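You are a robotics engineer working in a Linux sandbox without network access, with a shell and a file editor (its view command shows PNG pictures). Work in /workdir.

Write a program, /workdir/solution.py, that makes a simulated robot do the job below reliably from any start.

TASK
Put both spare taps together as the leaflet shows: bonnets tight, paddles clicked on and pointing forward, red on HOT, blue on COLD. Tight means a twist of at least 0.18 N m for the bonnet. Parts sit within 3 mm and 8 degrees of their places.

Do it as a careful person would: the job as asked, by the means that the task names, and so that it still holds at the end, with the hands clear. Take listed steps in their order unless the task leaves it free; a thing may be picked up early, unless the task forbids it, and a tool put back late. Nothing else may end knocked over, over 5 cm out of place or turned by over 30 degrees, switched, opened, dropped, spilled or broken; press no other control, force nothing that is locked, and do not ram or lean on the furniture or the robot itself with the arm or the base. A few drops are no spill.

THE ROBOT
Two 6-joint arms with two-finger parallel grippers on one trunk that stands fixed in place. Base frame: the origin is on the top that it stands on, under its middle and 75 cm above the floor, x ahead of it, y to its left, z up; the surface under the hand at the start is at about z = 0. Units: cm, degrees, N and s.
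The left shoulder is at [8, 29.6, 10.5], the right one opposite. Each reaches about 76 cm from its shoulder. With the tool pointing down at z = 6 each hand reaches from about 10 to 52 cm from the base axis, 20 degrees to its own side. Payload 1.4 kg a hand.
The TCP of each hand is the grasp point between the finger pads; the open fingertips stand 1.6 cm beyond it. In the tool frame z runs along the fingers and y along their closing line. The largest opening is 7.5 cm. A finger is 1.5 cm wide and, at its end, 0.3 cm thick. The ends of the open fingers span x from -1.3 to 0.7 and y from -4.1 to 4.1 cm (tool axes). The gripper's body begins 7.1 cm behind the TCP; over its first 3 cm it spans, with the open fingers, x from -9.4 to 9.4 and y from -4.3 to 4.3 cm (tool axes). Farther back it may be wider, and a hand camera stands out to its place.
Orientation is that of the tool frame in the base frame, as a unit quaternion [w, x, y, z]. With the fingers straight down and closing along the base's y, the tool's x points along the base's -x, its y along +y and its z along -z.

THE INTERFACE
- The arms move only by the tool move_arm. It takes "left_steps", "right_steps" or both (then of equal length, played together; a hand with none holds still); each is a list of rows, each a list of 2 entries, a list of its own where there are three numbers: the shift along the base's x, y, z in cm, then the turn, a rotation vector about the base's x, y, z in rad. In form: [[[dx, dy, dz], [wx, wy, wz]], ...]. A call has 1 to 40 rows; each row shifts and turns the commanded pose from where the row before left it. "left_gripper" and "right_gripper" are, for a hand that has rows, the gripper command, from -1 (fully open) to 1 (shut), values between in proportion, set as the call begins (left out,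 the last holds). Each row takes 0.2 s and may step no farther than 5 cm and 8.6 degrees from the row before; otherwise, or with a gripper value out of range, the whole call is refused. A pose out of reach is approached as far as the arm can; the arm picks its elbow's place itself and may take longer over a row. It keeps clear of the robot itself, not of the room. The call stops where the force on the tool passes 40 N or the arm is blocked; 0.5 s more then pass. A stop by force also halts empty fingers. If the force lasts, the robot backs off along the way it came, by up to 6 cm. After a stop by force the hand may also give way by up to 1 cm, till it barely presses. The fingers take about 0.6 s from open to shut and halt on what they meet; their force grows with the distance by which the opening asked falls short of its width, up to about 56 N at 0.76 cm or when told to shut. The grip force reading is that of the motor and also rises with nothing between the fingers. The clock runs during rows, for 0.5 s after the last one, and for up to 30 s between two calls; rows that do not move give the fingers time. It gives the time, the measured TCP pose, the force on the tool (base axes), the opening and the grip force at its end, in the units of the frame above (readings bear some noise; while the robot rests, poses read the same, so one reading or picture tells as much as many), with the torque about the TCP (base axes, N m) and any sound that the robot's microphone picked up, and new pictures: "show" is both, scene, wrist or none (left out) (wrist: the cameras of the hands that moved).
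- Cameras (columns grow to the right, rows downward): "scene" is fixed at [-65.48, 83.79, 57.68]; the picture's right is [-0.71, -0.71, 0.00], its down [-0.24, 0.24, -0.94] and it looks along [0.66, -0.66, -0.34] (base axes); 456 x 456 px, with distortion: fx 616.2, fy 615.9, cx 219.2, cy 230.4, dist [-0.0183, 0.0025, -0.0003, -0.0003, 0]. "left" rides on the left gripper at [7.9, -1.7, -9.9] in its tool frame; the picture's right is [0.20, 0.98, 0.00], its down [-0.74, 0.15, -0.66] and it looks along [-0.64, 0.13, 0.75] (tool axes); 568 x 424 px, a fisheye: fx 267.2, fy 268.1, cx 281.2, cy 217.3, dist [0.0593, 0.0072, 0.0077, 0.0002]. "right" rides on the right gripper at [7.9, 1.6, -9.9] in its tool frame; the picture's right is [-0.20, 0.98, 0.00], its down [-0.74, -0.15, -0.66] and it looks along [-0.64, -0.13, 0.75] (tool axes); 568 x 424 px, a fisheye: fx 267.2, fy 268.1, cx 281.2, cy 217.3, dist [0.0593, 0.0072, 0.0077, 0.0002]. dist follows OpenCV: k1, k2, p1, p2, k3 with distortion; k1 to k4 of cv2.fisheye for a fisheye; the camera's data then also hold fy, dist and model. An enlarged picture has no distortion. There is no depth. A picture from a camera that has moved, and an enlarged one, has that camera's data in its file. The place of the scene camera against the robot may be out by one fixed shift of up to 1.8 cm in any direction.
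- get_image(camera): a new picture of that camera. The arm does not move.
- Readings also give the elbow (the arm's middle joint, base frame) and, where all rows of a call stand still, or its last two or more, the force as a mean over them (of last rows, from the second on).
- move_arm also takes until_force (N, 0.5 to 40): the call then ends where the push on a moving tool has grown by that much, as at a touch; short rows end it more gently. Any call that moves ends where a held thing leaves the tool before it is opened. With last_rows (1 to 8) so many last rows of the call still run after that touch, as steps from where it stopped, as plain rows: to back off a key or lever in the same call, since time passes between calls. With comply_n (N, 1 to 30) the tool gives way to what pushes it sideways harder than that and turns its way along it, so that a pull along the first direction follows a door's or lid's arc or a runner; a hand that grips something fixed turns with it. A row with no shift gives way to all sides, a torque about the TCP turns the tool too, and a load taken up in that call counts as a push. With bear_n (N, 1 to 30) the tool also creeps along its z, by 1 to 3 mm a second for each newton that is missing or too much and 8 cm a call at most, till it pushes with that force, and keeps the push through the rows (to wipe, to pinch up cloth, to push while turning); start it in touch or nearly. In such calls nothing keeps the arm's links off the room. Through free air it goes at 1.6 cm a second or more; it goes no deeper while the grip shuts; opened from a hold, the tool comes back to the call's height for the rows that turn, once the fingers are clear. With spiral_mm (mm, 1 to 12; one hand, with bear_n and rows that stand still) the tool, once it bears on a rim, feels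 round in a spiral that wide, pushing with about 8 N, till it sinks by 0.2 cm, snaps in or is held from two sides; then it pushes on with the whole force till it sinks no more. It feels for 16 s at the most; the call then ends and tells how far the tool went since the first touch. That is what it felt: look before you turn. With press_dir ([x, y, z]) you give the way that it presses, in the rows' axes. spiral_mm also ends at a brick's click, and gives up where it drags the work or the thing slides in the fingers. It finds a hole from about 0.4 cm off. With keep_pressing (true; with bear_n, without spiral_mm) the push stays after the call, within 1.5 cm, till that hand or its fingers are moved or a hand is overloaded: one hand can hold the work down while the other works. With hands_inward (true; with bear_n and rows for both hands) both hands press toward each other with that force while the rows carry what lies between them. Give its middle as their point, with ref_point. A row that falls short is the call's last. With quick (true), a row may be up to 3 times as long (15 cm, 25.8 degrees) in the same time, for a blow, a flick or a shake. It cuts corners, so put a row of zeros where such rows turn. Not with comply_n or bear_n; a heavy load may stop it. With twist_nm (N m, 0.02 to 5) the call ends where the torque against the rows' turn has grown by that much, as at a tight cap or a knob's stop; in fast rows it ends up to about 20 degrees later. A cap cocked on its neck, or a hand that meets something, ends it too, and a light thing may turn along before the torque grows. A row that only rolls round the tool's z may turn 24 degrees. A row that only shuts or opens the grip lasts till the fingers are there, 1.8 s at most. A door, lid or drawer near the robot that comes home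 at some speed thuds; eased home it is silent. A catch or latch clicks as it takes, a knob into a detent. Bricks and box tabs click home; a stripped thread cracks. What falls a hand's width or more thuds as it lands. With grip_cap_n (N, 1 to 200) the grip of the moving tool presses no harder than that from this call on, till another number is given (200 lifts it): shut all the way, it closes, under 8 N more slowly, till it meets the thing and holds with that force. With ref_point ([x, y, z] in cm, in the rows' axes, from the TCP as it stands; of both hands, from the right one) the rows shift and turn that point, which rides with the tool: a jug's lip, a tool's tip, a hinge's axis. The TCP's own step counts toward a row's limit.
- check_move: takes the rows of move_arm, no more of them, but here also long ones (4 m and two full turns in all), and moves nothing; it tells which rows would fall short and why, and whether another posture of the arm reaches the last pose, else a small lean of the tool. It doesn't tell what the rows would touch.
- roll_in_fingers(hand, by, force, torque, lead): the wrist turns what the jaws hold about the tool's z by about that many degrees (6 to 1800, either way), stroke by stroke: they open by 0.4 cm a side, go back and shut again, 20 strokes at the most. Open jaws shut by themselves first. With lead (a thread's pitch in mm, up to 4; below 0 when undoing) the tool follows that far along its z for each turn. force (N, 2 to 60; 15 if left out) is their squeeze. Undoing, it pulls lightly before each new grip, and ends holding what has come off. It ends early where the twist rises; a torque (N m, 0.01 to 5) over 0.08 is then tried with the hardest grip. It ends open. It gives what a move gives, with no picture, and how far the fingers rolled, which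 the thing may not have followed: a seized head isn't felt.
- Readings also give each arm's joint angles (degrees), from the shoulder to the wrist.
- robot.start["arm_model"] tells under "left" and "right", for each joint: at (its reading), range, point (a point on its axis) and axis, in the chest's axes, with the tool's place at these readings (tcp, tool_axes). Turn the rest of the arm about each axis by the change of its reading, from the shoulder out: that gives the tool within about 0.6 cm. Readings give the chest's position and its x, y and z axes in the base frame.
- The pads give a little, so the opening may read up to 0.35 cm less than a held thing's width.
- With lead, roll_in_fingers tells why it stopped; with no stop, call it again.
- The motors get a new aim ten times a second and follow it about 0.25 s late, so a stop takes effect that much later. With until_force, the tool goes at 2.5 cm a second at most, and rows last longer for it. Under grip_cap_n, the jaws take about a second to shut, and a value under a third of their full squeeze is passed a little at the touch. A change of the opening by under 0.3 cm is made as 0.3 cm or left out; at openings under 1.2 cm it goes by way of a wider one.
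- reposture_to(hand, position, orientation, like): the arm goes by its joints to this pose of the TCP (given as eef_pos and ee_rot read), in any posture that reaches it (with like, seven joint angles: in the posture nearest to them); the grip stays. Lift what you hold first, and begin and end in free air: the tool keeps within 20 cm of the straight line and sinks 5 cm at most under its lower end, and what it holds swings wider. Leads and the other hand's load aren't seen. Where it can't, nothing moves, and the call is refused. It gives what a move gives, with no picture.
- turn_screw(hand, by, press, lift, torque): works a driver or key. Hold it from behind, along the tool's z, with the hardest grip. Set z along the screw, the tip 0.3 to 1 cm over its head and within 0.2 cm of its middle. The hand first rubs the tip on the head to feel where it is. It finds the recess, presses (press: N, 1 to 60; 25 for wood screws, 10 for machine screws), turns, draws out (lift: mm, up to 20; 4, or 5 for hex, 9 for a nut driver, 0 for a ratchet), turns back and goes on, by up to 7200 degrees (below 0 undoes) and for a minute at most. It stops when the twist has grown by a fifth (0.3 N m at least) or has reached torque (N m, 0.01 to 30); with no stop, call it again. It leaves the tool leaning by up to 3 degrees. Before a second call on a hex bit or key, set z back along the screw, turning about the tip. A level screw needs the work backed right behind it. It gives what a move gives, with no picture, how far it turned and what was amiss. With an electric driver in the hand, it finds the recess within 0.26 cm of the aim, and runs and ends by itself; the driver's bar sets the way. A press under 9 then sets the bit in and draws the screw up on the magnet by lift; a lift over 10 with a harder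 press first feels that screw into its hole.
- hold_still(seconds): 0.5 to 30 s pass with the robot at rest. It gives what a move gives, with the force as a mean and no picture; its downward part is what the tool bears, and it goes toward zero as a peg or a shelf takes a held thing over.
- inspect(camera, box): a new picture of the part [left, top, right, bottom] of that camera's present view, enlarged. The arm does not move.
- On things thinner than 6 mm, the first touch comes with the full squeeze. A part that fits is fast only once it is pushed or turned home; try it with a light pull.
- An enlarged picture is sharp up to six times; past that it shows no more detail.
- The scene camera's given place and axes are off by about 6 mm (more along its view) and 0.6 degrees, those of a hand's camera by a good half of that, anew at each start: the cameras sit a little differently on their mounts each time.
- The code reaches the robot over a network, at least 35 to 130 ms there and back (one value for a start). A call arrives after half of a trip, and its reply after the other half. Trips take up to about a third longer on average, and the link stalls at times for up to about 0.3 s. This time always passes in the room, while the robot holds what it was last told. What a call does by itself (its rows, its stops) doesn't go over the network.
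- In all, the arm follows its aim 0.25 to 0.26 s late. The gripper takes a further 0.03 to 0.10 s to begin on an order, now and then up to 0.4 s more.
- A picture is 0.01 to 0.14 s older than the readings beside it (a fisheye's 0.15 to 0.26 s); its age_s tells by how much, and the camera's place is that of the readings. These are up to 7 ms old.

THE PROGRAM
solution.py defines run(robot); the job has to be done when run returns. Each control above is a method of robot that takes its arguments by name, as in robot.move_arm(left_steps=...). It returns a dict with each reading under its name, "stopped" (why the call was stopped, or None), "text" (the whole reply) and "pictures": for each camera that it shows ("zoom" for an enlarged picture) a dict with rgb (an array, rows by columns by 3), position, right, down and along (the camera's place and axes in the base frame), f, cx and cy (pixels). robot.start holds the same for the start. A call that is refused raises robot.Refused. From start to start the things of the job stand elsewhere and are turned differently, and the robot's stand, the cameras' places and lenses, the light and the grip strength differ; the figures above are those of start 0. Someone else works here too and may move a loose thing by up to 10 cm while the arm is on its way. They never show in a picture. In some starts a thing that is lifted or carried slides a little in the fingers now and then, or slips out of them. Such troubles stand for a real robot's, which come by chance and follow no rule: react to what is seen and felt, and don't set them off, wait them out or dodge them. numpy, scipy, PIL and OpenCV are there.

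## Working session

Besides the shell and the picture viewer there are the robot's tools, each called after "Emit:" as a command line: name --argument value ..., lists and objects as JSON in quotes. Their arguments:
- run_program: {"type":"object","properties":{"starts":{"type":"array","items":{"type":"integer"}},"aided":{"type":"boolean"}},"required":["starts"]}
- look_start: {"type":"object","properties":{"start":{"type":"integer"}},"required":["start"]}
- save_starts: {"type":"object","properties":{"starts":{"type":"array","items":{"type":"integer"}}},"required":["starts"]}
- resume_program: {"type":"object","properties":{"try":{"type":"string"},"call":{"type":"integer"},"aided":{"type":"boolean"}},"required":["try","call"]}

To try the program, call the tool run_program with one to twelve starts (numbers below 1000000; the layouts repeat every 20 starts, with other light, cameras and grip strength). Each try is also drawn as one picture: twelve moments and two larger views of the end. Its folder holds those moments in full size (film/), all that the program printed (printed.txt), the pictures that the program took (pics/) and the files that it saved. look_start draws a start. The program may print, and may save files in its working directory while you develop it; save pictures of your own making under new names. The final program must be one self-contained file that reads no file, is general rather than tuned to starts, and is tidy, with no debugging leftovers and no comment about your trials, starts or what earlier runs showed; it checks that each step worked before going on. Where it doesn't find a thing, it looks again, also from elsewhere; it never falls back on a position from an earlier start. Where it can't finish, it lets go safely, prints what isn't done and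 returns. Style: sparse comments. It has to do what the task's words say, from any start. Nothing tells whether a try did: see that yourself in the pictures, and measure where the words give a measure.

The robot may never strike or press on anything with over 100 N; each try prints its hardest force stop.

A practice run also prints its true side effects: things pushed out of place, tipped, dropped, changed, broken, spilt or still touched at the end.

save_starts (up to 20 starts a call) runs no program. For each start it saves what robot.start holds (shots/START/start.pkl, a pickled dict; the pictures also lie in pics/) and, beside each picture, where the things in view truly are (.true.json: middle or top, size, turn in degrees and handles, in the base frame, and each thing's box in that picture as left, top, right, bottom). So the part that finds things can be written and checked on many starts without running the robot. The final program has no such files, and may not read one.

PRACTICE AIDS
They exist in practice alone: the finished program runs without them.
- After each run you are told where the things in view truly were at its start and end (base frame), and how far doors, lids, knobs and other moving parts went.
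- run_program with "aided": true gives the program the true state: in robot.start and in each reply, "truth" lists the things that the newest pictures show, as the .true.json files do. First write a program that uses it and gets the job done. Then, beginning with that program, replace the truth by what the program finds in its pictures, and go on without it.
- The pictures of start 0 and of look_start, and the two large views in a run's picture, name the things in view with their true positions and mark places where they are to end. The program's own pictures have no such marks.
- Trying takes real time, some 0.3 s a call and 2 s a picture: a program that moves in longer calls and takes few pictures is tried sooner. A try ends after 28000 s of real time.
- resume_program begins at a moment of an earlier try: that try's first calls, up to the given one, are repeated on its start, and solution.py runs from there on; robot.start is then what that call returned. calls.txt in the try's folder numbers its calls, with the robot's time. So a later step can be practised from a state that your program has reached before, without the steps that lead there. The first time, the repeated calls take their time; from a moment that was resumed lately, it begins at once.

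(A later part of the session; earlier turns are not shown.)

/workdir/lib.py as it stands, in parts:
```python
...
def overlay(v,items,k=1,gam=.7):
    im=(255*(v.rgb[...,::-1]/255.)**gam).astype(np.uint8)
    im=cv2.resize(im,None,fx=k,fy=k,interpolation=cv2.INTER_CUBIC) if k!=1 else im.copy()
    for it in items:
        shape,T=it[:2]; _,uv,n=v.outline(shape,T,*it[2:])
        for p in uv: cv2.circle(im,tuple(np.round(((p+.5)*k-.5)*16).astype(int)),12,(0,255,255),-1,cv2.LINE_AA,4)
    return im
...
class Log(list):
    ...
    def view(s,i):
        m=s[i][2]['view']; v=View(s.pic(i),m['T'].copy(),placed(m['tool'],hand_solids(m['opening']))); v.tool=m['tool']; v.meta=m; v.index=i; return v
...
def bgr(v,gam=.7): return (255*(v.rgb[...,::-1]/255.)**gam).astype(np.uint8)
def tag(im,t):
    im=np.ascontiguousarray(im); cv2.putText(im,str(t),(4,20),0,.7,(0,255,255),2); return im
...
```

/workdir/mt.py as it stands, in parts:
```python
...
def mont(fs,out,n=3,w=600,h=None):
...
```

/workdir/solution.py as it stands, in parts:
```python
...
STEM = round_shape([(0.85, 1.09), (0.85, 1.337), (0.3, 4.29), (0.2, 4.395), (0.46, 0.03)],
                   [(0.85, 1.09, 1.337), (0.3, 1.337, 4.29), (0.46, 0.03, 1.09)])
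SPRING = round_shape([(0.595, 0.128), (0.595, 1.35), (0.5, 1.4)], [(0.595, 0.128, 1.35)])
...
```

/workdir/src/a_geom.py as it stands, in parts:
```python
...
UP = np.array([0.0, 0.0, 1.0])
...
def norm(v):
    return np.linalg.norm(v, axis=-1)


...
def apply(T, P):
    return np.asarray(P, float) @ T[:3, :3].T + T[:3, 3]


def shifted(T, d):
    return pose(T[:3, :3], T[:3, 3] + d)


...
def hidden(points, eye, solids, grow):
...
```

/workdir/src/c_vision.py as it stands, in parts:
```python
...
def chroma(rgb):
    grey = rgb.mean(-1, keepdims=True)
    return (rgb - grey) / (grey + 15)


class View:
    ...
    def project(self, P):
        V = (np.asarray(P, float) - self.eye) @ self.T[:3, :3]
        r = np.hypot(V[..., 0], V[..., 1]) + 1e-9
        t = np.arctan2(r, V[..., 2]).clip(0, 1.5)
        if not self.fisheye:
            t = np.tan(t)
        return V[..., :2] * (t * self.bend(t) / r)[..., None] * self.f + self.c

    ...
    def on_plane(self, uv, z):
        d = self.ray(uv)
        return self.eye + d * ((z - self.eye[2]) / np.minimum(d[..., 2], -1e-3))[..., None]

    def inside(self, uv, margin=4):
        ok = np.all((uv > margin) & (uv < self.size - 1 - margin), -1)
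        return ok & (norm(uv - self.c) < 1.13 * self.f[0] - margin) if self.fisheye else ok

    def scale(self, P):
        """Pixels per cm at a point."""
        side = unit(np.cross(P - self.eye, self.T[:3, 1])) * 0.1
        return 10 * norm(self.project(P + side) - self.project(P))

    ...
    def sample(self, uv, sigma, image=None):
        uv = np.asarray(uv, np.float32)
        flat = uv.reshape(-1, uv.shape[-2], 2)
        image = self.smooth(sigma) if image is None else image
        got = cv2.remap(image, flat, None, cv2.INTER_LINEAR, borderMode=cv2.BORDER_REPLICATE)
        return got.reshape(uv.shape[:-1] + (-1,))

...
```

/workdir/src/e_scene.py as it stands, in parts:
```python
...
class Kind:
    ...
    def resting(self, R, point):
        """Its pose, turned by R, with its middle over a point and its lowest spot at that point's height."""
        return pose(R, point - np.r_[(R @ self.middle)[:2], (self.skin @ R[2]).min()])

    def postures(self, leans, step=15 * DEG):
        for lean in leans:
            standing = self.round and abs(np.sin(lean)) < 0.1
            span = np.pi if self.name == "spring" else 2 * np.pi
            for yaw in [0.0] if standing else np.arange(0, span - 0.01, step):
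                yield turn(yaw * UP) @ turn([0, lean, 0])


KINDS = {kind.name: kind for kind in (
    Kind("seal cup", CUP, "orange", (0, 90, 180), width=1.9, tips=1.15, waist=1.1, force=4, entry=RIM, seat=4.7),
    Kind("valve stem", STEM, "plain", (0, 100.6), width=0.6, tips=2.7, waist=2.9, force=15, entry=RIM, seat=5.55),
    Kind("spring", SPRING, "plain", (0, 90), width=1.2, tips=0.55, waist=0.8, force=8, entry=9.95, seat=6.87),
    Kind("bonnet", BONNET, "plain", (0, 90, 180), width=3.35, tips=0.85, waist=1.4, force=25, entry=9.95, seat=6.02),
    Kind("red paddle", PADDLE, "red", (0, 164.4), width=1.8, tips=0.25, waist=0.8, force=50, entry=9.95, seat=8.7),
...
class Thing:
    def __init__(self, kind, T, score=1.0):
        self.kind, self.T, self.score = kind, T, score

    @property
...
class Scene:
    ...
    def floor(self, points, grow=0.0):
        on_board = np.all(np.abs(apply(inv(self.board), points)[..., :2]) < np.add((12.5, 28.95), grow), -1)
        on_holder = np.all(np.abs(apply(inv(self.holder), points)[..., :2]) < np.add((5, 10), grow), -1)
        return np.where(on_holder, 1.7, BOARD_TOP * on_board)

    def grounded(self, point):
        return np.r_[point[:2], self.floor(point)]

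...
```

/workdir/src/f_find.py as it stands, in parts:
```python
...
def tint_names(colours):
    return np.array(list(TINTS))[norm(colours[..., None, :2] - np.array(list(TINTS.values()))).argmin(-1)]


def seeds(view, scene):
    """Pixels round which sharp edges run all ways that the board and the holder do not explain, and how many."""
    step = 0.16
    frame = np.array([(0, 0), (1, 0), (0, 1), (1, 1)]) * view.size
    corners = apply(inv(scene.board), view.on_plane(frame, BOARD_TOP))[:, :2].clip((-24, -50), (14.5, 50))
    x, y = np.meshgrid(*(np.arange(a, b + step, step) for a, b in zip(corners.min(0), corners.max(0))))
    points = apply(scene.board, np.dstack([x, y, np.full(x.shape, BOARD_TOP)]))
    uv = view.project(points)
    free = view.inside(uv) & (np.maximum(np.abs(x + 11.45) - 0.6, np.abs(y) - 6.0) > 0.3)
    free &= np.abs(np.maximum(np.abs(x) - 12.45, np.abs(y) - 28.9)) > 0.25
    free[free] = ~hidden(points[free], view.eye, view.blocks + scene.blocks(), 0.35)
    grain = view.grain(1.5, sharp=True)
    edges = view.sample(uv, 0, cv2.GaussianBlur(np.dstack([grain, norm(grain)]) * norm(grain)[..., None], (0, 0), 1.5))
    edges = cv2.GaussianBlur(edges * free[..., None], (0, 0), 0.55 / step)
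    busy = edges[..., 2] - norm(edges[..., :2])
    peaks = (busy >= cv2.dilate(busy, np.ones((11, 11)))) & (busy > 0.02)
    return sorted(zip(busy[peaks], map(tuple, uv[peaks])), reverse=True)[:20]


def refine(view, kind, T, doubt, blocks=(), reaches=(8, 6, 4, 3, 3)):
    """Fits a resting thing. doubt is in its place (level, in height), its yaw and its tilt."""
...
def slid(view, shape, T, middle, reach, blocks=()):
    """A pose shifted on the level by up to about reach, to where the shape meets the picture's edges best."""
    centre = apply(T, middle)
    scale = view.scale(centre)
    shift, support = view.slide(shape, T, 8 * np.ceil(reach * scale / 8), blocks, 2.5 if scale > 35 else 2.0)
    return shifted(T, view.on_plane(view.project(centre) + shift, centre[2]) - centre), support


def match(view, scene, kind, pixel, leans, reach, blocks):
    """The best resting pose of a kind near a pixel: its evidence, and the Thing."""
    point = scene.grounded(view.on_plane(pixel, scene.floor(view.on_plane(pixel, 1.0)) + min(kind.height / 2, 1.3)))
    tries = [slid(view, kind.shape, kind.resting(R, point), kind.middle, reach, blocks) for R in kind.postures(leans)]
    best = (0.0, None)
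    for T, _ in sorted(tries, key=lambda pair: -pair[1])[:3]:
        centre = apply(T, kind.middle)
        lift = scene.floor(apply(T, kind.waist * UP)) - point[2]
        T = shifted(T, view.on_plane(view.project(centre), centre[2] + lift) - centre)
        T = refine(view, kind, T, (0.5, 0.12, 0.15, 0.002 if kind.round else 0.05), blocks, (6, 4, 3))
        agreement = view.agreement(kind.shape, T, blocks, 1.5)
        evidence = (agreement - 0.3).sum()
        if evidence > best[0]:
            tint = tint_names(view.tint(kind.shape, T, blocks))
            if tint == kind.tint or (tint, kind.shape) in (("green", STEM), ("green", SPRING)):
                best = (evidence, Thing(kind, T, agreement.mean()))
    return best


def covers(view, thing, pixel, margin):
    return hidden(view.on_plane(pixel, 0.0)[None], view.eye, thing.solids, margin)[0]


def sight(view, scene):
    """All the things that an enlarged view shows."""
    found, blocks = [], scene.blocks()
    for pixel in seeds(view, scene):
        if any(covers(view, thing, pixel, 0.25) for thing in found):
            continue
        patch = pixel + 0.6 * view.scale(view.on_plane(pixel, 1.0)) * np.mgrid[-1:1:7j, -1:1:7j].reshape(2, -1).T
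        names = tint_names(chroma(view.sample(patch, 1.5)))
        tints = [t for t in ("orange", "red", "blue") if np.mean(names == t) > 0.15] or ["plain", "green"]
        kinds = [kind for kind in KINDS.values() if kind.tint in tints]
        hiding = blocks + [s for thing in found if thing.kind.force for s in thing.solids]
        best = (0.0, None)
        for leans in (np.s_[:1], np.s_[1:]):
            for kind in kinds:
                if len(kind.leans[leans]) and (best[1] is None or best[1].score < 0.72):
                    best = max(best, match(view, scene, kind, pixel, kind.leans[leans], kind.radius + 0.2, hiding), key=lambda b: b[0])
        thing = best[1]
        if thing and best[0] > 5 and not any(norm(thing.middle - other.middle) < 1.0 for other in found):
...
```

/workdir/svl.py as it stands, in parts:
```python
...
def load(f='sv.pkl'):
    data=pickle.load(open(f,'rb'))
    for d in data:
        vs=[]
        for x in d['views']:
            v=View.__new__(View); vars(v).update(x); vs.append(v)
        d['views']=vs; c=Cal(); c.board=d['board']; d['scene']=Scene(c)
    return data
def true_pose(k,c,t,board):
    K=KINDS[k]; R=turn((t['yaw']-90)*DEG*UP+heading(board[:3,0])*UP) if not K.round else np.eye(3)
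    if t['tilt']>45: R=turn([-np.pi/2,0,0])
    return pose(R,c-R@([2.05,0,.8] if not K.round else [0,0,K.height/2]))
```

```bash
cd /workdir && cat t13.py t15.py svl.py t12.py lib.py dev.py build.py; cat fake.py lay.py
```

```text
from svl import *
import time,sys
D=load(sys.argv[1] if len(sys.argv)>1 else 'sv.pkl'); ims=[]
for d in D:
    t0=time.time(); hits={i:[] for i in range(len(d['things']))}; fp=[]; ns=0; fx=[]
    for v in d['views']:
        ns+=len(seeds(v,d['scene']))
        for th in sight(v,d['scene']):
            i=min(hits,key=lambda i:norm(d['things'][i][1]-th.middle)); k,c,t=d['things'][i]
            lean=round(angle(th.T[:3,2],UP)/DEG/10)*10
            if k==th.kind.name and norm(c-th.middle)<1: hits[i].append(f"{th.score:.2f}/{th.evidence:.0f}"+(f"L{lean}" if lean else '')+(f"e{norm(c-th.middle):.1f}" if norm(c-th.middle)>.35 else ''))
            elif th.kind.force:
                fp.append(f"{th.kind.name[:6]}{th.score:.2f}/{th.evidence:.0f}L{lean}"); u,w=v.project(th.middle).astype(int).clip(0,567)
                ims.append(tag(cv2.copyMakeBorder(overlay(v,[(th.kind.shape,th.T)]),70,70,70,70,0)[w:w+140,u:u+140],f"{d['n']} {th.score:.2f}"))
            else: fx.append(f"{th.kind.name[0]}{apply(inv(d['board']),th.T[:3,3])[:2].round(1).tolist()}{th.score:.2f}")
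        v.cache={}
    print(d['n'],'seeds',ns,'t',round(time.time()-t0),'; '.join(d['things'][i][0][:4]+' '+','.join(h) for i,h in hits.items())); print('   FP',' '.join(fp)); print('   FX',' '.join(fx))
if ims: mont(ims[:60],'v/a.png',10,180)
from svl import *
D=load(); ims=[]
for di,vi in ((0,1),(0,2),(0,4),(3,1),(3,3),(4,2),(4,3),(1,3),(1,2),(2,2),(3,6),(5,3)):
    d=D[di]; v=d['views'][vi]; im=bgr(v)
    for b,p in seeds(v,d['scene']): p=np.array(p).astype(int); cv2.circle(im,tuple(p),4,(0,255,255),2); cv2.putText(im,f"{b*100:.0f}",tuple(p+8),0,.7,(0,255,255),2)
    ims+= [im]
mont(ims,'v/a.png',4,450)
from lib import *
np.set_printoptions(precision=2,suppress=True,linewidth=200)
class Cal: pass
def load(f='sv.pkl'):
    data=pickle.load(open(f,'rb'))
    for d in data:
        vs=[]
        for x in d['views']:
            v=View.__new__(View); vars(v).update(x); vs.append(v)
        d['views']=vs; c=Cal(); c.board=d['board']; d['scene']=Scene(c)
    return data
def true_pose(k,c,t,board):
    K=KINDS[k]; R=turn((t['yaw']-90)*DEG*UP+heading(board[:3,0])*UP) if not K.round else np.eye(3)
    if t['tilt']>45: R=turn([-np.pi/2,0,0])
    return pose(R,c-R@([2.05,0,.8] if not K.round else [0,0,K.height/2]))
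from lib import *
np.set_printoptions(precision=1,suppress=True,linewidth=200)
data=[]
for n in (20,23,32,34,38,39):
    L=Log(f'016_start{n}'); j=Job(Replay(L)); j.calibrate(); tr=truths(L)
    lr=j.learn; ok=[]
    j.learn=lambda a: ok.append(lr(a))
    vs=list(j.sweep(j.zone(),8)); print(n,ok,len(vs))
    h=np.array(tr['tap holder'][0]['centre'])*[1,1,0]
    M=j.scene.board@inv(pose(p=h))
    things=[(k,apply(M,t['centre']),t) for k in KINDS if k in tr for t in tr[k]]
    data.append(dict(n=n,board=j.scene.board,views=vs,things=things))
pickle.dump([dict(d,views=[dict(vars(v),cache={}) for v in d['views']]) for d in data],open('sv.pkl','wb'))
ims=[]
for d in data:
    for k,c,t in d['things']:
        best=max(d['views'],key=lambda v:min(v.project(c).min(),(v.size-v.project(c)).min()))
        u,w=best.project(c).astype(int); im=cv2.copyMakeBorder(bgr(best,1),60,60,60,60,0)
        ims.append(im[w:w+120,u:u+120] if 0<=u<568 and 0<=w<568 else np.zeros((120,120,3),np.uint8))
    while len(ims)%10: ims.append(np.zeros((120,120,3),np.uint8))
mont(ims,'v/a.png',10,180)
from tools import *
import glob
for f in sorted(glob.glob('/workdir/src/[a-z]_*.py')): exec(compile(open(f).read(),f,'exec'))
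from mt import mont
def overlay(v,items,k=1,gam=.7):
    im=(255*(v.rgb[...,::-1]/255.)**gam).astype(np.uint8)
    im=cv2.resize(im,None,fx=k,fy=k,interpolation=cv2.INTER_CUBIC) if k!=1 else im.copy()
    for it in items:
        shape,T=it[:2]; _,uv,n=v.outline(shape,T,*it[2:])
        for p in uv: cv2.circle(im,tuple(np.round(((p+.5)*k-.5)*16).astype(int)),12,(0,255,255),-1,cv2.LINE_AA,4)
    return im
class FakeRobot:
    def __init__(s,start): s.start=start
class Log(list):
    def __init__(s,run):
        d=glob.glob(f'/workdir/runs/{run}*')[0] if not run.startswith('/') else run
        s.dir=d; super().__init__(pickle.load(open(d+'/log.pkl','rb')))
    def pic(s,i,key=None):
        ps=s[i][2]['pictures']; p=dict(ps[key] if key else list(ps.values())[0])
        if 'rgb' not in p: p['rgb']=cv2.imdecode(p['png'],1)
        return p
    def view(s,i):
        m=s[i][2]['view']; v=View(s.pic(i),m['T'].copy(),placed(m['tool'],hand_solids(m['opening']))); v.tool=m['tool']; v.meta=m; v.index=i; return v
    def views(s): return [i for i,e in enumerate(s) if 'view' in e[2]]
    def notes(s,tag=None): return [(i,e[1]) for i,e in enumerate(s) if e[0]=='note' and (tag is None or e[1]['tag']==tag)]
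    def start(s):
        r=dict(s[0][2]); r['pictures']={k:s.pic(0,k) for k in r['pictures']}; return r
def bgr(v,gam=.7): return (255*(v.rgb[...,::-1]/255.)**gam).astype(np.uint8)
def tag(im,t):
    im=np.ascontiguousarray(im); cv2.putText(im,str(t),(4,20),0,.7,(0,255,255),2); return im
def truths(L,upto=None):
    out={}
    for e in L[:upto]:
        t=e[2].get('truth') or []
        if isinstance(t,dict): t=sum((v['things'] if isinstance(v,dict) else v for v in t.values()),[])
        for th in t:
            l=out.setdefault(th['name'],[])
            if not any(norm(np.array(o['centre'])-th['centre'])<1 for o in l): l.append(th)
    return out
class Replay:
    class Refused(Exception): pass
    def __init__(s,L): s.L=L; s.i=0; s.start=L.start()
    def __getattr__(s,name):
        def call(**k):
            s.i+=1
            while s.L[s.i][0] in ('note',): s.i+=1
            assert s.L[s.i][0]==name,(s.i,name,s.L[s.i][0])
            r=dict(s.L[s.i][2]); r['pictures']={key:s.L.pic(s.i,key) for key in r['pictures']}; return r
        return call

# ---------------------------------------------------------------- DEV
import pickle, time, traceback
np.set_printoptions(precision=3, suppress=True, linewidth=200)
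LOG = []
def _pack(reply):
    r = dict(reply); pics = {}
    for k, p in (r.get("pictures") or {}).items():
        p = dict(p); p["png"] = cv2.imencode(".png", np.ascontiguousarray(p.pop("rgb")), [cv2.IMWRITE_PNG_COMPRESSION, 1])[1]; pics[k] = p
    r["pictures"] = pics
    return r
_call = Link.call
def _logged(self, name, **k):
    if not LOG: LOG.append(("start", {}, _pack(self.robot.start)))
    try:
        r = _call(self, name, **k)
    except Trouble as e:
        LOG.append(("refused", k, {"why": str(e), "pictures": {}})); raise
    LOG.append((name, k, _pack(r)))
    return r
Link.call = _logged
def note(tag, **k):
    LOG.append(("note", dict(k, tag=tag), {"pictures": {}}))
_view = Arm.view
def _noted(self, picture, T=None):
    v = _view(self, picture, T)
    if picture is not self.lens:
        v.index = len(LOG) - 1
        LOG[-1][2]["view"] = dict(arm=self.name, T=v.T.copy(), tool=self.pose, x=self.x.copy(), opening=self.opening, q=self.joints, read=self.read_pose, t=self.link.last['time_s'], held=self.held and (self.held.kind.name, self.held.T.copy()))
    return v
Arm.view = _noted
_see = Calibration.see_board
def _seen(self, arm, view, shape, blocks=(), guess=None):
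    before = view.T.copy(); ok = _see(self, arm, view, shape, blocks, guess)
    e = gap(before @ inv(arm.mount()), arm.pose); ag = view.agreement(shape, self.board, blocks)
    LOG[view.index][2]["view"].update(T=view.T.copy(), tool=arm.pose, x=arm.x.copy(), board=self.board, ok=ok, moved=e, support=ag.mean(), n=len(ag))
    return ok
Calibration.see_board = _seen
def dev_run(body, robot):
    t0 = time.time(); c0 = time.process_time()
    try:
        body(robot)
    except Exception:
        traceback.print_exc(file=__import__("sys").stdout)
    finally:
        print("real", round(time.time() - t0), "cpu", round(time.process_time() - c0), "calls", len(LOG))
        pickle.dump(LOG, open("log.pkl", "wb"))
import sys,glob
s=''.join(open(f).read() for f in sorted(glob.glob('/workdir/src/[a-z]_*.py')))
if len(sys.argv)>1:
    s+=open('/workdir/dev.py').read()
    if sys.argv[1]!='dev': s+='\n'+open(sys.argv[1]).read()
    s+='\n_run = run\ndef run(robot): dev_run(_run, robot)\n'
compile(s,'solution.py','exec'); open('/workdir/solution.py','w').write(s); print(s.count('\n'),'lines')
from lib import *
from lay import layout
np.set_printoptions(precision=2,suppress=True,linewidth=200)
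class Fake:
    class Refused(Exception): pass
    def __init__(s,n):
        s.start=pickle.load(open(f'/workdir/shots/{n}/start.pkl','rb')); s.state={k:v for k,v in s.start.items()}; s.t=0
        lk=Link(s); s.m={h:Arm(lk,h) for h in SIDE}; s.lk=lk
        for a in s.m.values(): a.x[:]=0
        s.checks=0
    def move_arm(s,**k):
        for h,a in s.m.items():
            if h+'_steps' in k:
                T=a.read_pose
                for d,w in k[h+'_steps']:
                    assert norm(d)<=5 and norm(w)<=8.6*DEG
                    T=pose(turn(w)@T[:3,:3],T[:3,3]+d); s.t+=.2
                q=a.solve(T,-0.01); assert q is not None
                j=np.zeros(7); j[JOINTS]=q/DEG
                s.lk.last.update({h+'_joint angles':j,h+'_eef_pos':T[:3,3],h+'_ee_rot':np.roll(Rotation.from_matrix(T[:3,:3]).as_quat(),1)})
                if h+'_gripper' in k: s.lk.last[h+'_opening']=(1-k[h+'_gripper'])*3.75
        s.t+=.6; s.lk.last['time_s']=round(s.t,1)
        return dict(s.lk.last,stopped=None,text='')
    def check_move(s,**k):
        s.checks+=1
        for h,a in s.m.items():
            if h+'_steps' in k:
                T=a.read_pose; assert len(k[h+'_steps'])<=40
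                for d,w in k[h+'_steps']:
                    T=pose(turn(w)@T[:3,:3],T[:3,3]+d)
                    c=apply(T,(7.9,-1.6*a.side,-9.95))-a.base; w=apply(T,(-4.4,0,-16.6))-a.base; u=unit(w*[1,1,0])
                    if c@u<9.2 and abs(np.cross(u,c)[2])<5.5 and c[2]<22 or np.hypot(*c[:2])<6.5: return dict(text="body")
        return dict(text='every row is in reach')
    def inspect(s,camera,box): return dict(s.lk.last,pictures={'zoom':s.start['pictures'][camera]})
    def get_image(s,camera): return dict(s.lk.last,pictures={camera:s.start['pictures'][camera]})
import json,pickle,glob
import numpy as np
def layout(s):
    th={}
    for c in ['scene','left','right']:
        for t in json.load(open(f'/workdir/shots/{s}/pics/000_{c}.true.json'))['things']:
            th[(t['name'],tuple(t['centre']))]=t
    return list(th.values())
if __name__=='__main__':
    for s in range(20):
        L=layout(s); h=[t for t in L if t['name']=='tap holder'][0]['centre']
        o=f'{s:2d} hy={h[1]:.0f} '
        for n,k in (('seal cup','C'),('valve stem','V'),('spring','S'),('bonnet','B'),('red paddle','R'),('blue paddle','U')):
            o+=k+':'+' '.join(f"({t['centre'][0]:.0f},{t['centre'][1]:.0f}"+(f" y{t['yaw']-90:.0f}" if 'paddle' in n else '')+(f" t{t['tilt']}" if t['tilt'] else '')+")" for t in L if t['name']==n)+' '
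        print(o)
    print(sorted({t['name'] for s in range(20) for t in layout(s)}))
    print(layout(2)[0])
```

View /workdir/v/a.png

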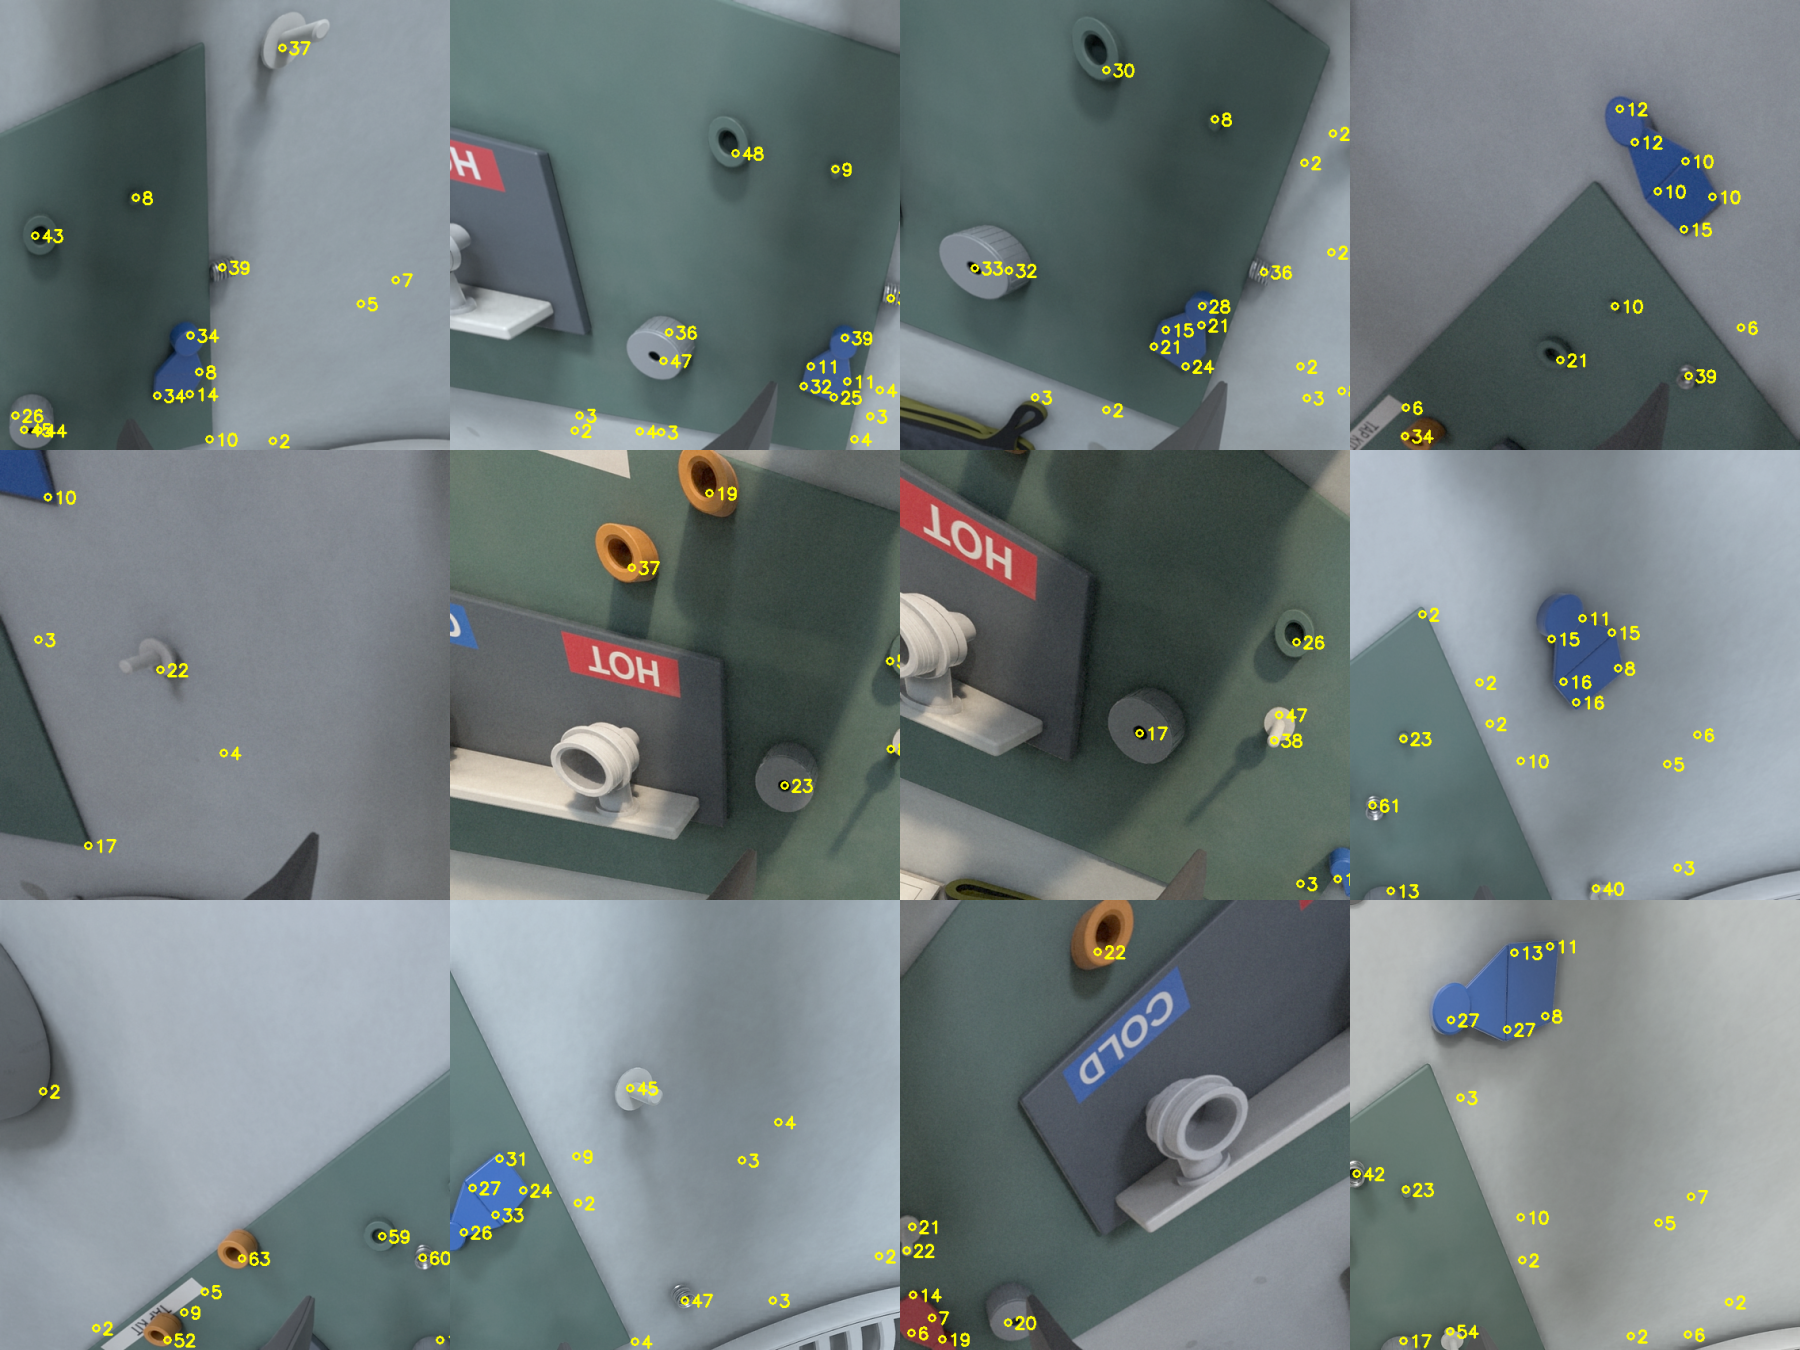

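```bash
cd /workdir && python3 - <<'E'
s=open('src/f_find.py').read()
a=s.index('def match('); 
s=s[:a]+'''def match(view, scene, kind, pixel, leans, reach, blocks):
    """The resting Thing of a kind that best explains the edges near a pixel, or None."""
    point = scene.grounded(view.on_plane(pixel, scene.floor(view.on_plane(pixel, 1.0)) + min(kind.height / 2, 1.3)))
    tries = [slid(view, kind.shape, kind.resting(R, point), kind.middle, reach, blocks) for R in kind.postures(leans)]
    found = []
    for T, support in sorted(tries, key=lambda pair: -pair[1])[:3]:
        if support > 0.3:
            centre = apply(T, kind.middle)
            lift = scene.floor(apply(T, kind.waist * UP)) - point[2]
            T = shifted(T, view.on_plane(view.project(centre), centre[2] + lift) - centre)
            T = refine(view, kind, T, (0.5, 0.12, 0.15, 0.002 if kind.round else 0.05), blocks, (6, 4, 3))
            agreement = view.agreement(kind.shape, T, blocks, 1.5)
            thing = Thing(kind, T, agreement.mean(), (agreement - 0.3).sum())
            if thing.evidence > 4:
                tint = tint_names(view.tint(kind.shape, T, blocks))
                if tint == kind.tint or (tint, kind.shape) in (("green", STEM), ("green", SPRING)):
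                    found.append(thing)
    return strongest(found)


def strongest(things):
    return max(filter(None, things), key=lambda thing: thing.evidence, default=None)


def covers(view, thing, pixel, margin):
    return hidden(view.on_plane(pixel, 0.0)[None], view.eye, thing.solids, margin)[0]


def sight(view, scene):
    """All the things that an enlarged view shows."""
    found, blocks = [], scene.blocks()
    for busy, pixel in seeds(view, scene):
        if any(covers(view, thing, pixel, 0.25) for thing in found):
            continue
        patch = pixel + 0.6 * view.scale(view.on_plane(pixel, 1.0)) * np.mgrid[-1:1:7j, -1:1:7j].reshape(2, -1).T
        names = tint_names(chroma(view.sample(patch, 1.5)))
        tints = [t for t in ("orange", "red", "blue") if np.mean(names == t) > 0.15] or ["plain", "green"]
        kinds = [kind for kind in KINDS.values() if kind.tint in tints]
        hiding = blocks + [s for thing in found if thing.kind.force for s in thing.solids]
        best = strongest(match(view, scene, kind, pixel, kind.leans[:1], kind.radius + 0.2, hiding) for kind in kinds)
        if busy > 0.12 and (best is None or best.score < 0.72):
            best = strongest([best] + [match(view, scene, kind, pixel, kind.leans[1:], kind.radius + 0.2, hiding) for kind in kinds])
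        if best and not any(norm(best.middle - other.middle) < 1.0 for other in found):
            found.append(best)
    return found
'''
s=s.replace('''(busy > 0.02)
    return sorted(zip(busy[peaks], map(tuple, uv[peaks])), reverse=True)[:20]''','''(busy > 0.07)
    return sorted(zip(busy[peaks], uv[peaks]), key=lambda seed: -seed[0])[:20]''')
open('src/f_find.py','w').write(s)
s=open('src/e_scene.py').read()
s=s.replace('''    def __init__(self, kind, T, score=1.0):
        self.kind, self.T, self.score = kind, T, score
''','''    """score is how well its edges met a picture's on average; evidence also counts how many did."""

    def __init__(self, kind, T, score=1.0, evidence=0.0):
        self.kind, self.T, self.score, self.evidence = kind, T, score, evidence
''')
open('src/e_scene.py','w').write(s)
E
rm -f v/a.png; timeout 560 python3 -u t13.py
```

```text
20 seeds 94 t 14 seal 0.76/112,0.76/110; seal 0.66/41L90e0.5,0.89/143,0.87/137,0.90/144; valv 0.72/65,0.82/85; valv 0.76/68,0.66/42; spri 0.35/8; spri ; bonn 0.78/85,0.82/133,0.87/162,0.89/167; bonn 0.86/160,0.77/118,0.85/156; red  0.84/152,0.79/139,0.80/136; blue 0.79/138,0.79/146,0.78/132,0.78/141
   FP bonnet0.73/122L90 spring0.46/24L0 bonnet0.50/38L90 bonnet0.52/63L90 bonnet0.37/19L90 bonnet0.56/75L90 bonnet0.35/13L90 spring0.74/34L0 bonnet0.61/87L90
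   FX s[-7.4, 19.6]0.75 s[-7.4, 19.6]0.78 p[-7.5, 25.0]0.44 s[-7.6, 19.5]0.76 p[-7.6, 25.0]0.82 s[-7.5, 19.5]0.75 p[-7.5, 25.0]0.49 s[-7.5, -19.4]0.73 p[-7.5, -24.9]0.64 s[-7.3, -19.4]0.72 p[-7.5, -24.8]0.60 s[-7.4, -19.4]0.79 p[-7.5, -24.8]0.54
23 seeds 98 t 18 seal 0.73/105,0.73/103,0.80/120; seal 0.88/139,0.85/132; valv 0.61/51; valv 0.87/87,0.84/79,0.80/74,0.85/85; spri 0.65/52,0.49/29,0.52/33; spri 0.61/47e0.4,0.63/49,0.53/34,0.50/30,0.53/35,0.53/35; bonn 0.95/55,0.89/167,0.87/42L90e0.5; bonn 0.89/167,0.90/170,0.88/148,0.89/85,0.90/169,0.92/175; red  0.88/155e0.4,0.88/155,0.83/144,0.92/34e0.9,0.84/161,0.69/24L170e0.8; blue 0.57/25e0.5,0.56/74
   FP spring0.41/16L0 spring0.45/22L0 spring0.44/21L0 valve 0.37/5L0 bonnet0.37/20L0 bonnet0.52/62L90 spring0.42/18L0 spring0.50/31L0 valve 0.95/19L0 spring0.58/43L0 spring0.45/22L0 spring0.42/18L0 bonnet0.71/52L90 valve 0.64/24L0
   FX s[-7.4, 19.5]0.82 s[-7.4, 19.5]0.88 s[-7.4, 19.5]0.84 s[-7.2, -19.4]0.83 s[-7.5, -19.4]0.85 s[-7.4, -19.4]0.87 s[-7.4, -19.4]0.85 s[-7.4, -19.4]0.72
32 seeds 106 t 20 seal 0.90/144,0.86/136,0.81/124; seal 0.90/144,0.88/141,0.83/127; valv 0.84/84,0.86/82,0.84/81; valv 0.79/73,0.66/53,0.68/57,0.82/75,0.79/77; spri ; spri 0.60/45,0.52/33,0.54/36,0.36/5e0.4,0.54/36; bonn 0.80/88,0.84/128,0.75/24; bonn 0.86/158,0.86/159,0.87/160,0.83/151; red  0.42/31L10e0.5,0.78/133,0.80/140,0.75/89,0.79/144,0.79/144; blue 0.84/151,0.83/111,0.88/114,0.82/146,0.92/65,0.60/49
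   FP bonnet0.46/46L90 spring0.45/23L0 spring0.42/19L0 spring0.42/18L0 bonnet0.40/30L90 spring0.45/23L0 spring0.57/27L0 spring0.41/16L0 valve 0.37/13L100
   FX s[-7.4, 19.4]0.82 p[-7.5, 24.9]0.63 s[-7.4, 19.4]0.84 s[-7.4, 19.5]0.79 s[-7.5, -19.4]0.78 s[-7.5, -19.4]0.80 s[-7.5, -19.4]0.78 s[-7.5, -19.5]0.79 s[-7.4, -19.4]0.78 s[-7.5, 19.7]0.60
34 seeds 76 t 16 seal 0.91/130,0.92/147,0.95/152; seal 0.74/85,0.91/147,0.93/150,0.90/143; valv 0.61/49e0.5,0.68/57,0.64/53; valv 0.80/80,0.76/43,0.78/74,0.76/75; spri 0.58/42,0.45/21,0.42/17,0.54/6; spri 0.76/70,0.62/48; bonn 0.84/153,0.81/145; bonn 0.84/152,0.79/96,0.62/66,0.59/31,0.78/136; red  0.82/139,0.75/77,0.84/80,0.78/134; blue 0.72/118e0.4,0.84/151,0.88/46,0.73/78
   FP bonnet0.44/33L90 spring0.74/67L0 spring0.73/55L0
   FX s[-7.4, 19.4]0.68 p[-7.5, -25.0]0.54 s[-7.4, -19.5]0.62 s[-7.5, -19.3]0.57 s[-7.4, 19.7]0.69 s[-7.4, 19.7]0.73 s[-7.5, 19.7]0.79 s[-7.5, 19.7]0.76
38 seeds 71 t 11 seal 0.88/134,0.84/79,0.82/107; seal 0.88/140,0.84/130,0.80/29; valv 0.73/68,0.82/76,0.82/77; valv 0.82/64,0.87/90,0.85/81; spri 0.36/8; spri 0.51/32; bonn 0.75/126,0.75/126,0.80/143,0.78/135; bonn 0.88/101,0.86/159,0.86/149; red  0.84/144,0.82/148; blue 0.55/70e0.7,0.69/38e0.5,0.67/94L10,0.72/118L10,0.60/80e0.5
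   FP spring0.87/30L0 bonnet0.49/54L90 bonnet0.47/41L90 bonnet0.58/48L90 bonnet0.33/8L90
   FX s[-7.5, -19.3]0.54 s[-7.5, 19.7]0.65 s[-7.6, 19.6]0.74 p[-7.7, 25.1]0.64 s[-7.6, 19.5]0.71 p[-7.7, 25.0]0.73 s[-7.5, -19.3]0.83 s[-7.4, -19.3]0.82
39 seeds 89 t 12 seal 0.85/120,0.88/140; seal 0.81/122,0.82/125,0.85/133; valv 0.81/79,0.79/43,0.78/78e0.7; valv 0.75/72,0.77/55,0.72/69; spri 0.93/98,0.94/99,0.58/42,0.54/19,0.66/55e0.5; spri 0.91/94,0.95/104,0.74/67; bonn 0.87/162,0.78/32L90e0.5,0.87/163e0.7; bonn 0.87/96,0.89/166,0.85/128,0.89/166; red  0.85/148,0.91/40e0.7,0.84/142,0.98/60,0.87/162; blue 0.72/117,0.60/49
   FP valve 0.64/12L0 spring0.40/15L0 spring0.84/10L0 spring0.50/30L0 spring0.41/18L0 spring0.43/20L0 bonnet0.68/16L90 spring0.38/12L0
   FX s[-7.5, 19.5]0.81 s[-7.5, 19.5]0.83 p[-7.5, 25.0]0.74 s[-7.4, 19.4]0.77 s[-8.0, 19.5]0.78 p[-8.1, 25.1]0.48 s[-7.4, -19.4]0.81 s[-7.4, -19.4]0.83 s[-7.4, -19.4]0.87 s[-7.4, -19.4]0.78 s[-7.4, 19.7]0.59
```

View /workdir/v/a.png

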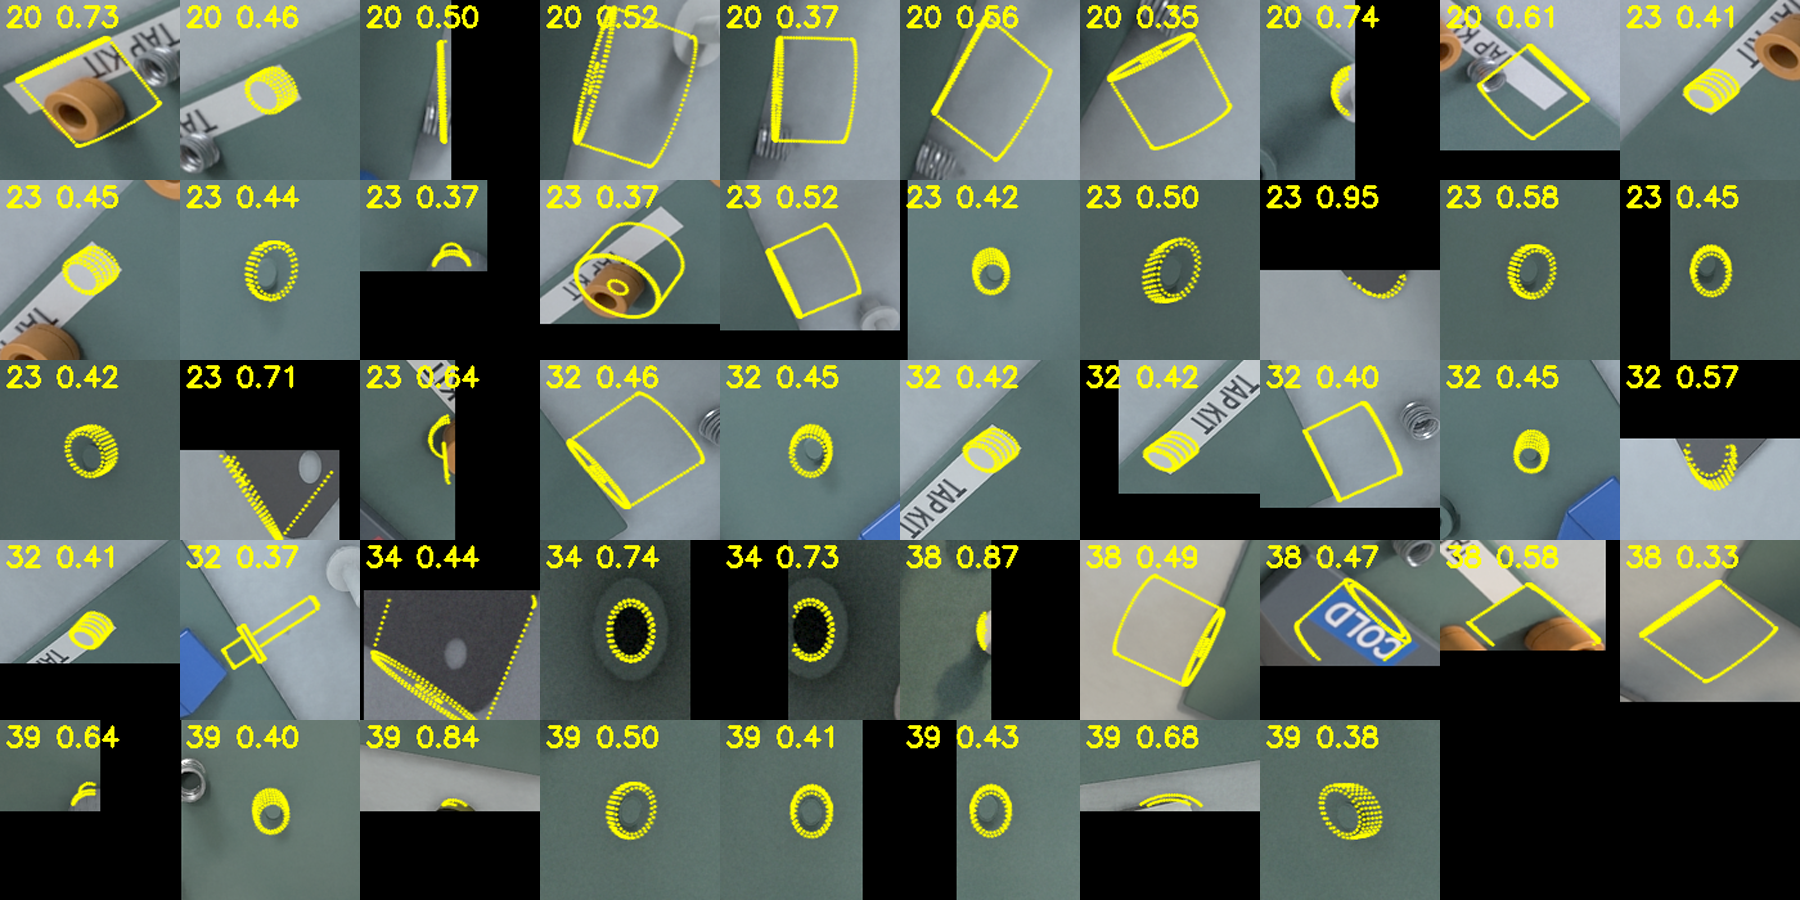

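```bash
cd /workdir && cat > t16.py <<'E'
from svl import *
D=load(); ims=[]
for d in D:
    for k,c,t in d['things']:
        if k!='spring': continue
        n=0
        for v in d['views']:
            uv=v.project(c)
            if v.inside(uv,40) and not hidden(c[None],v.eye,v.blocks+d['scene'].blocks(),0.3)[0] and n<2:
                n+=1
                T=true_pose(k,c,t,d['board']); T,s=slid(v,SPRING,T,KINDS[k].middle,0.8)
                T2=refine(v,KINDS[k],T,(0.5,0.12,0.15,0.002),(),(6,4,3))
                u,w=(v.project(apply(T,KINDS[k].middle))).astype(int); h=int(v.scale(c)*1.3)
                a=cv2.resize(bgr(v),None,fx=3,fy=3,interpolation=cv2.INTER_CUBIC); b=overlay(v,[(SPRING,T2)],3)
                for im,lab in ((a,f"{d['n']} {s:.2f}"),(b,f"{v.support(SPRING,T2,(),1.5):.2f}")):
                    im=cv2.copyMakeBorder(im,300,300,300,300,0)[300+3*(w-h):300+3*(w+h),300+3*(u-h):300+3*(u+h)]
                    ims.append(tag(cv2.resize(im,(220,220)),lab))
mont(ims,'v/a.png',8,220)
E
rm -f v/a.png; timeout 200 python3 t16.py
```

```text
(no output)
```

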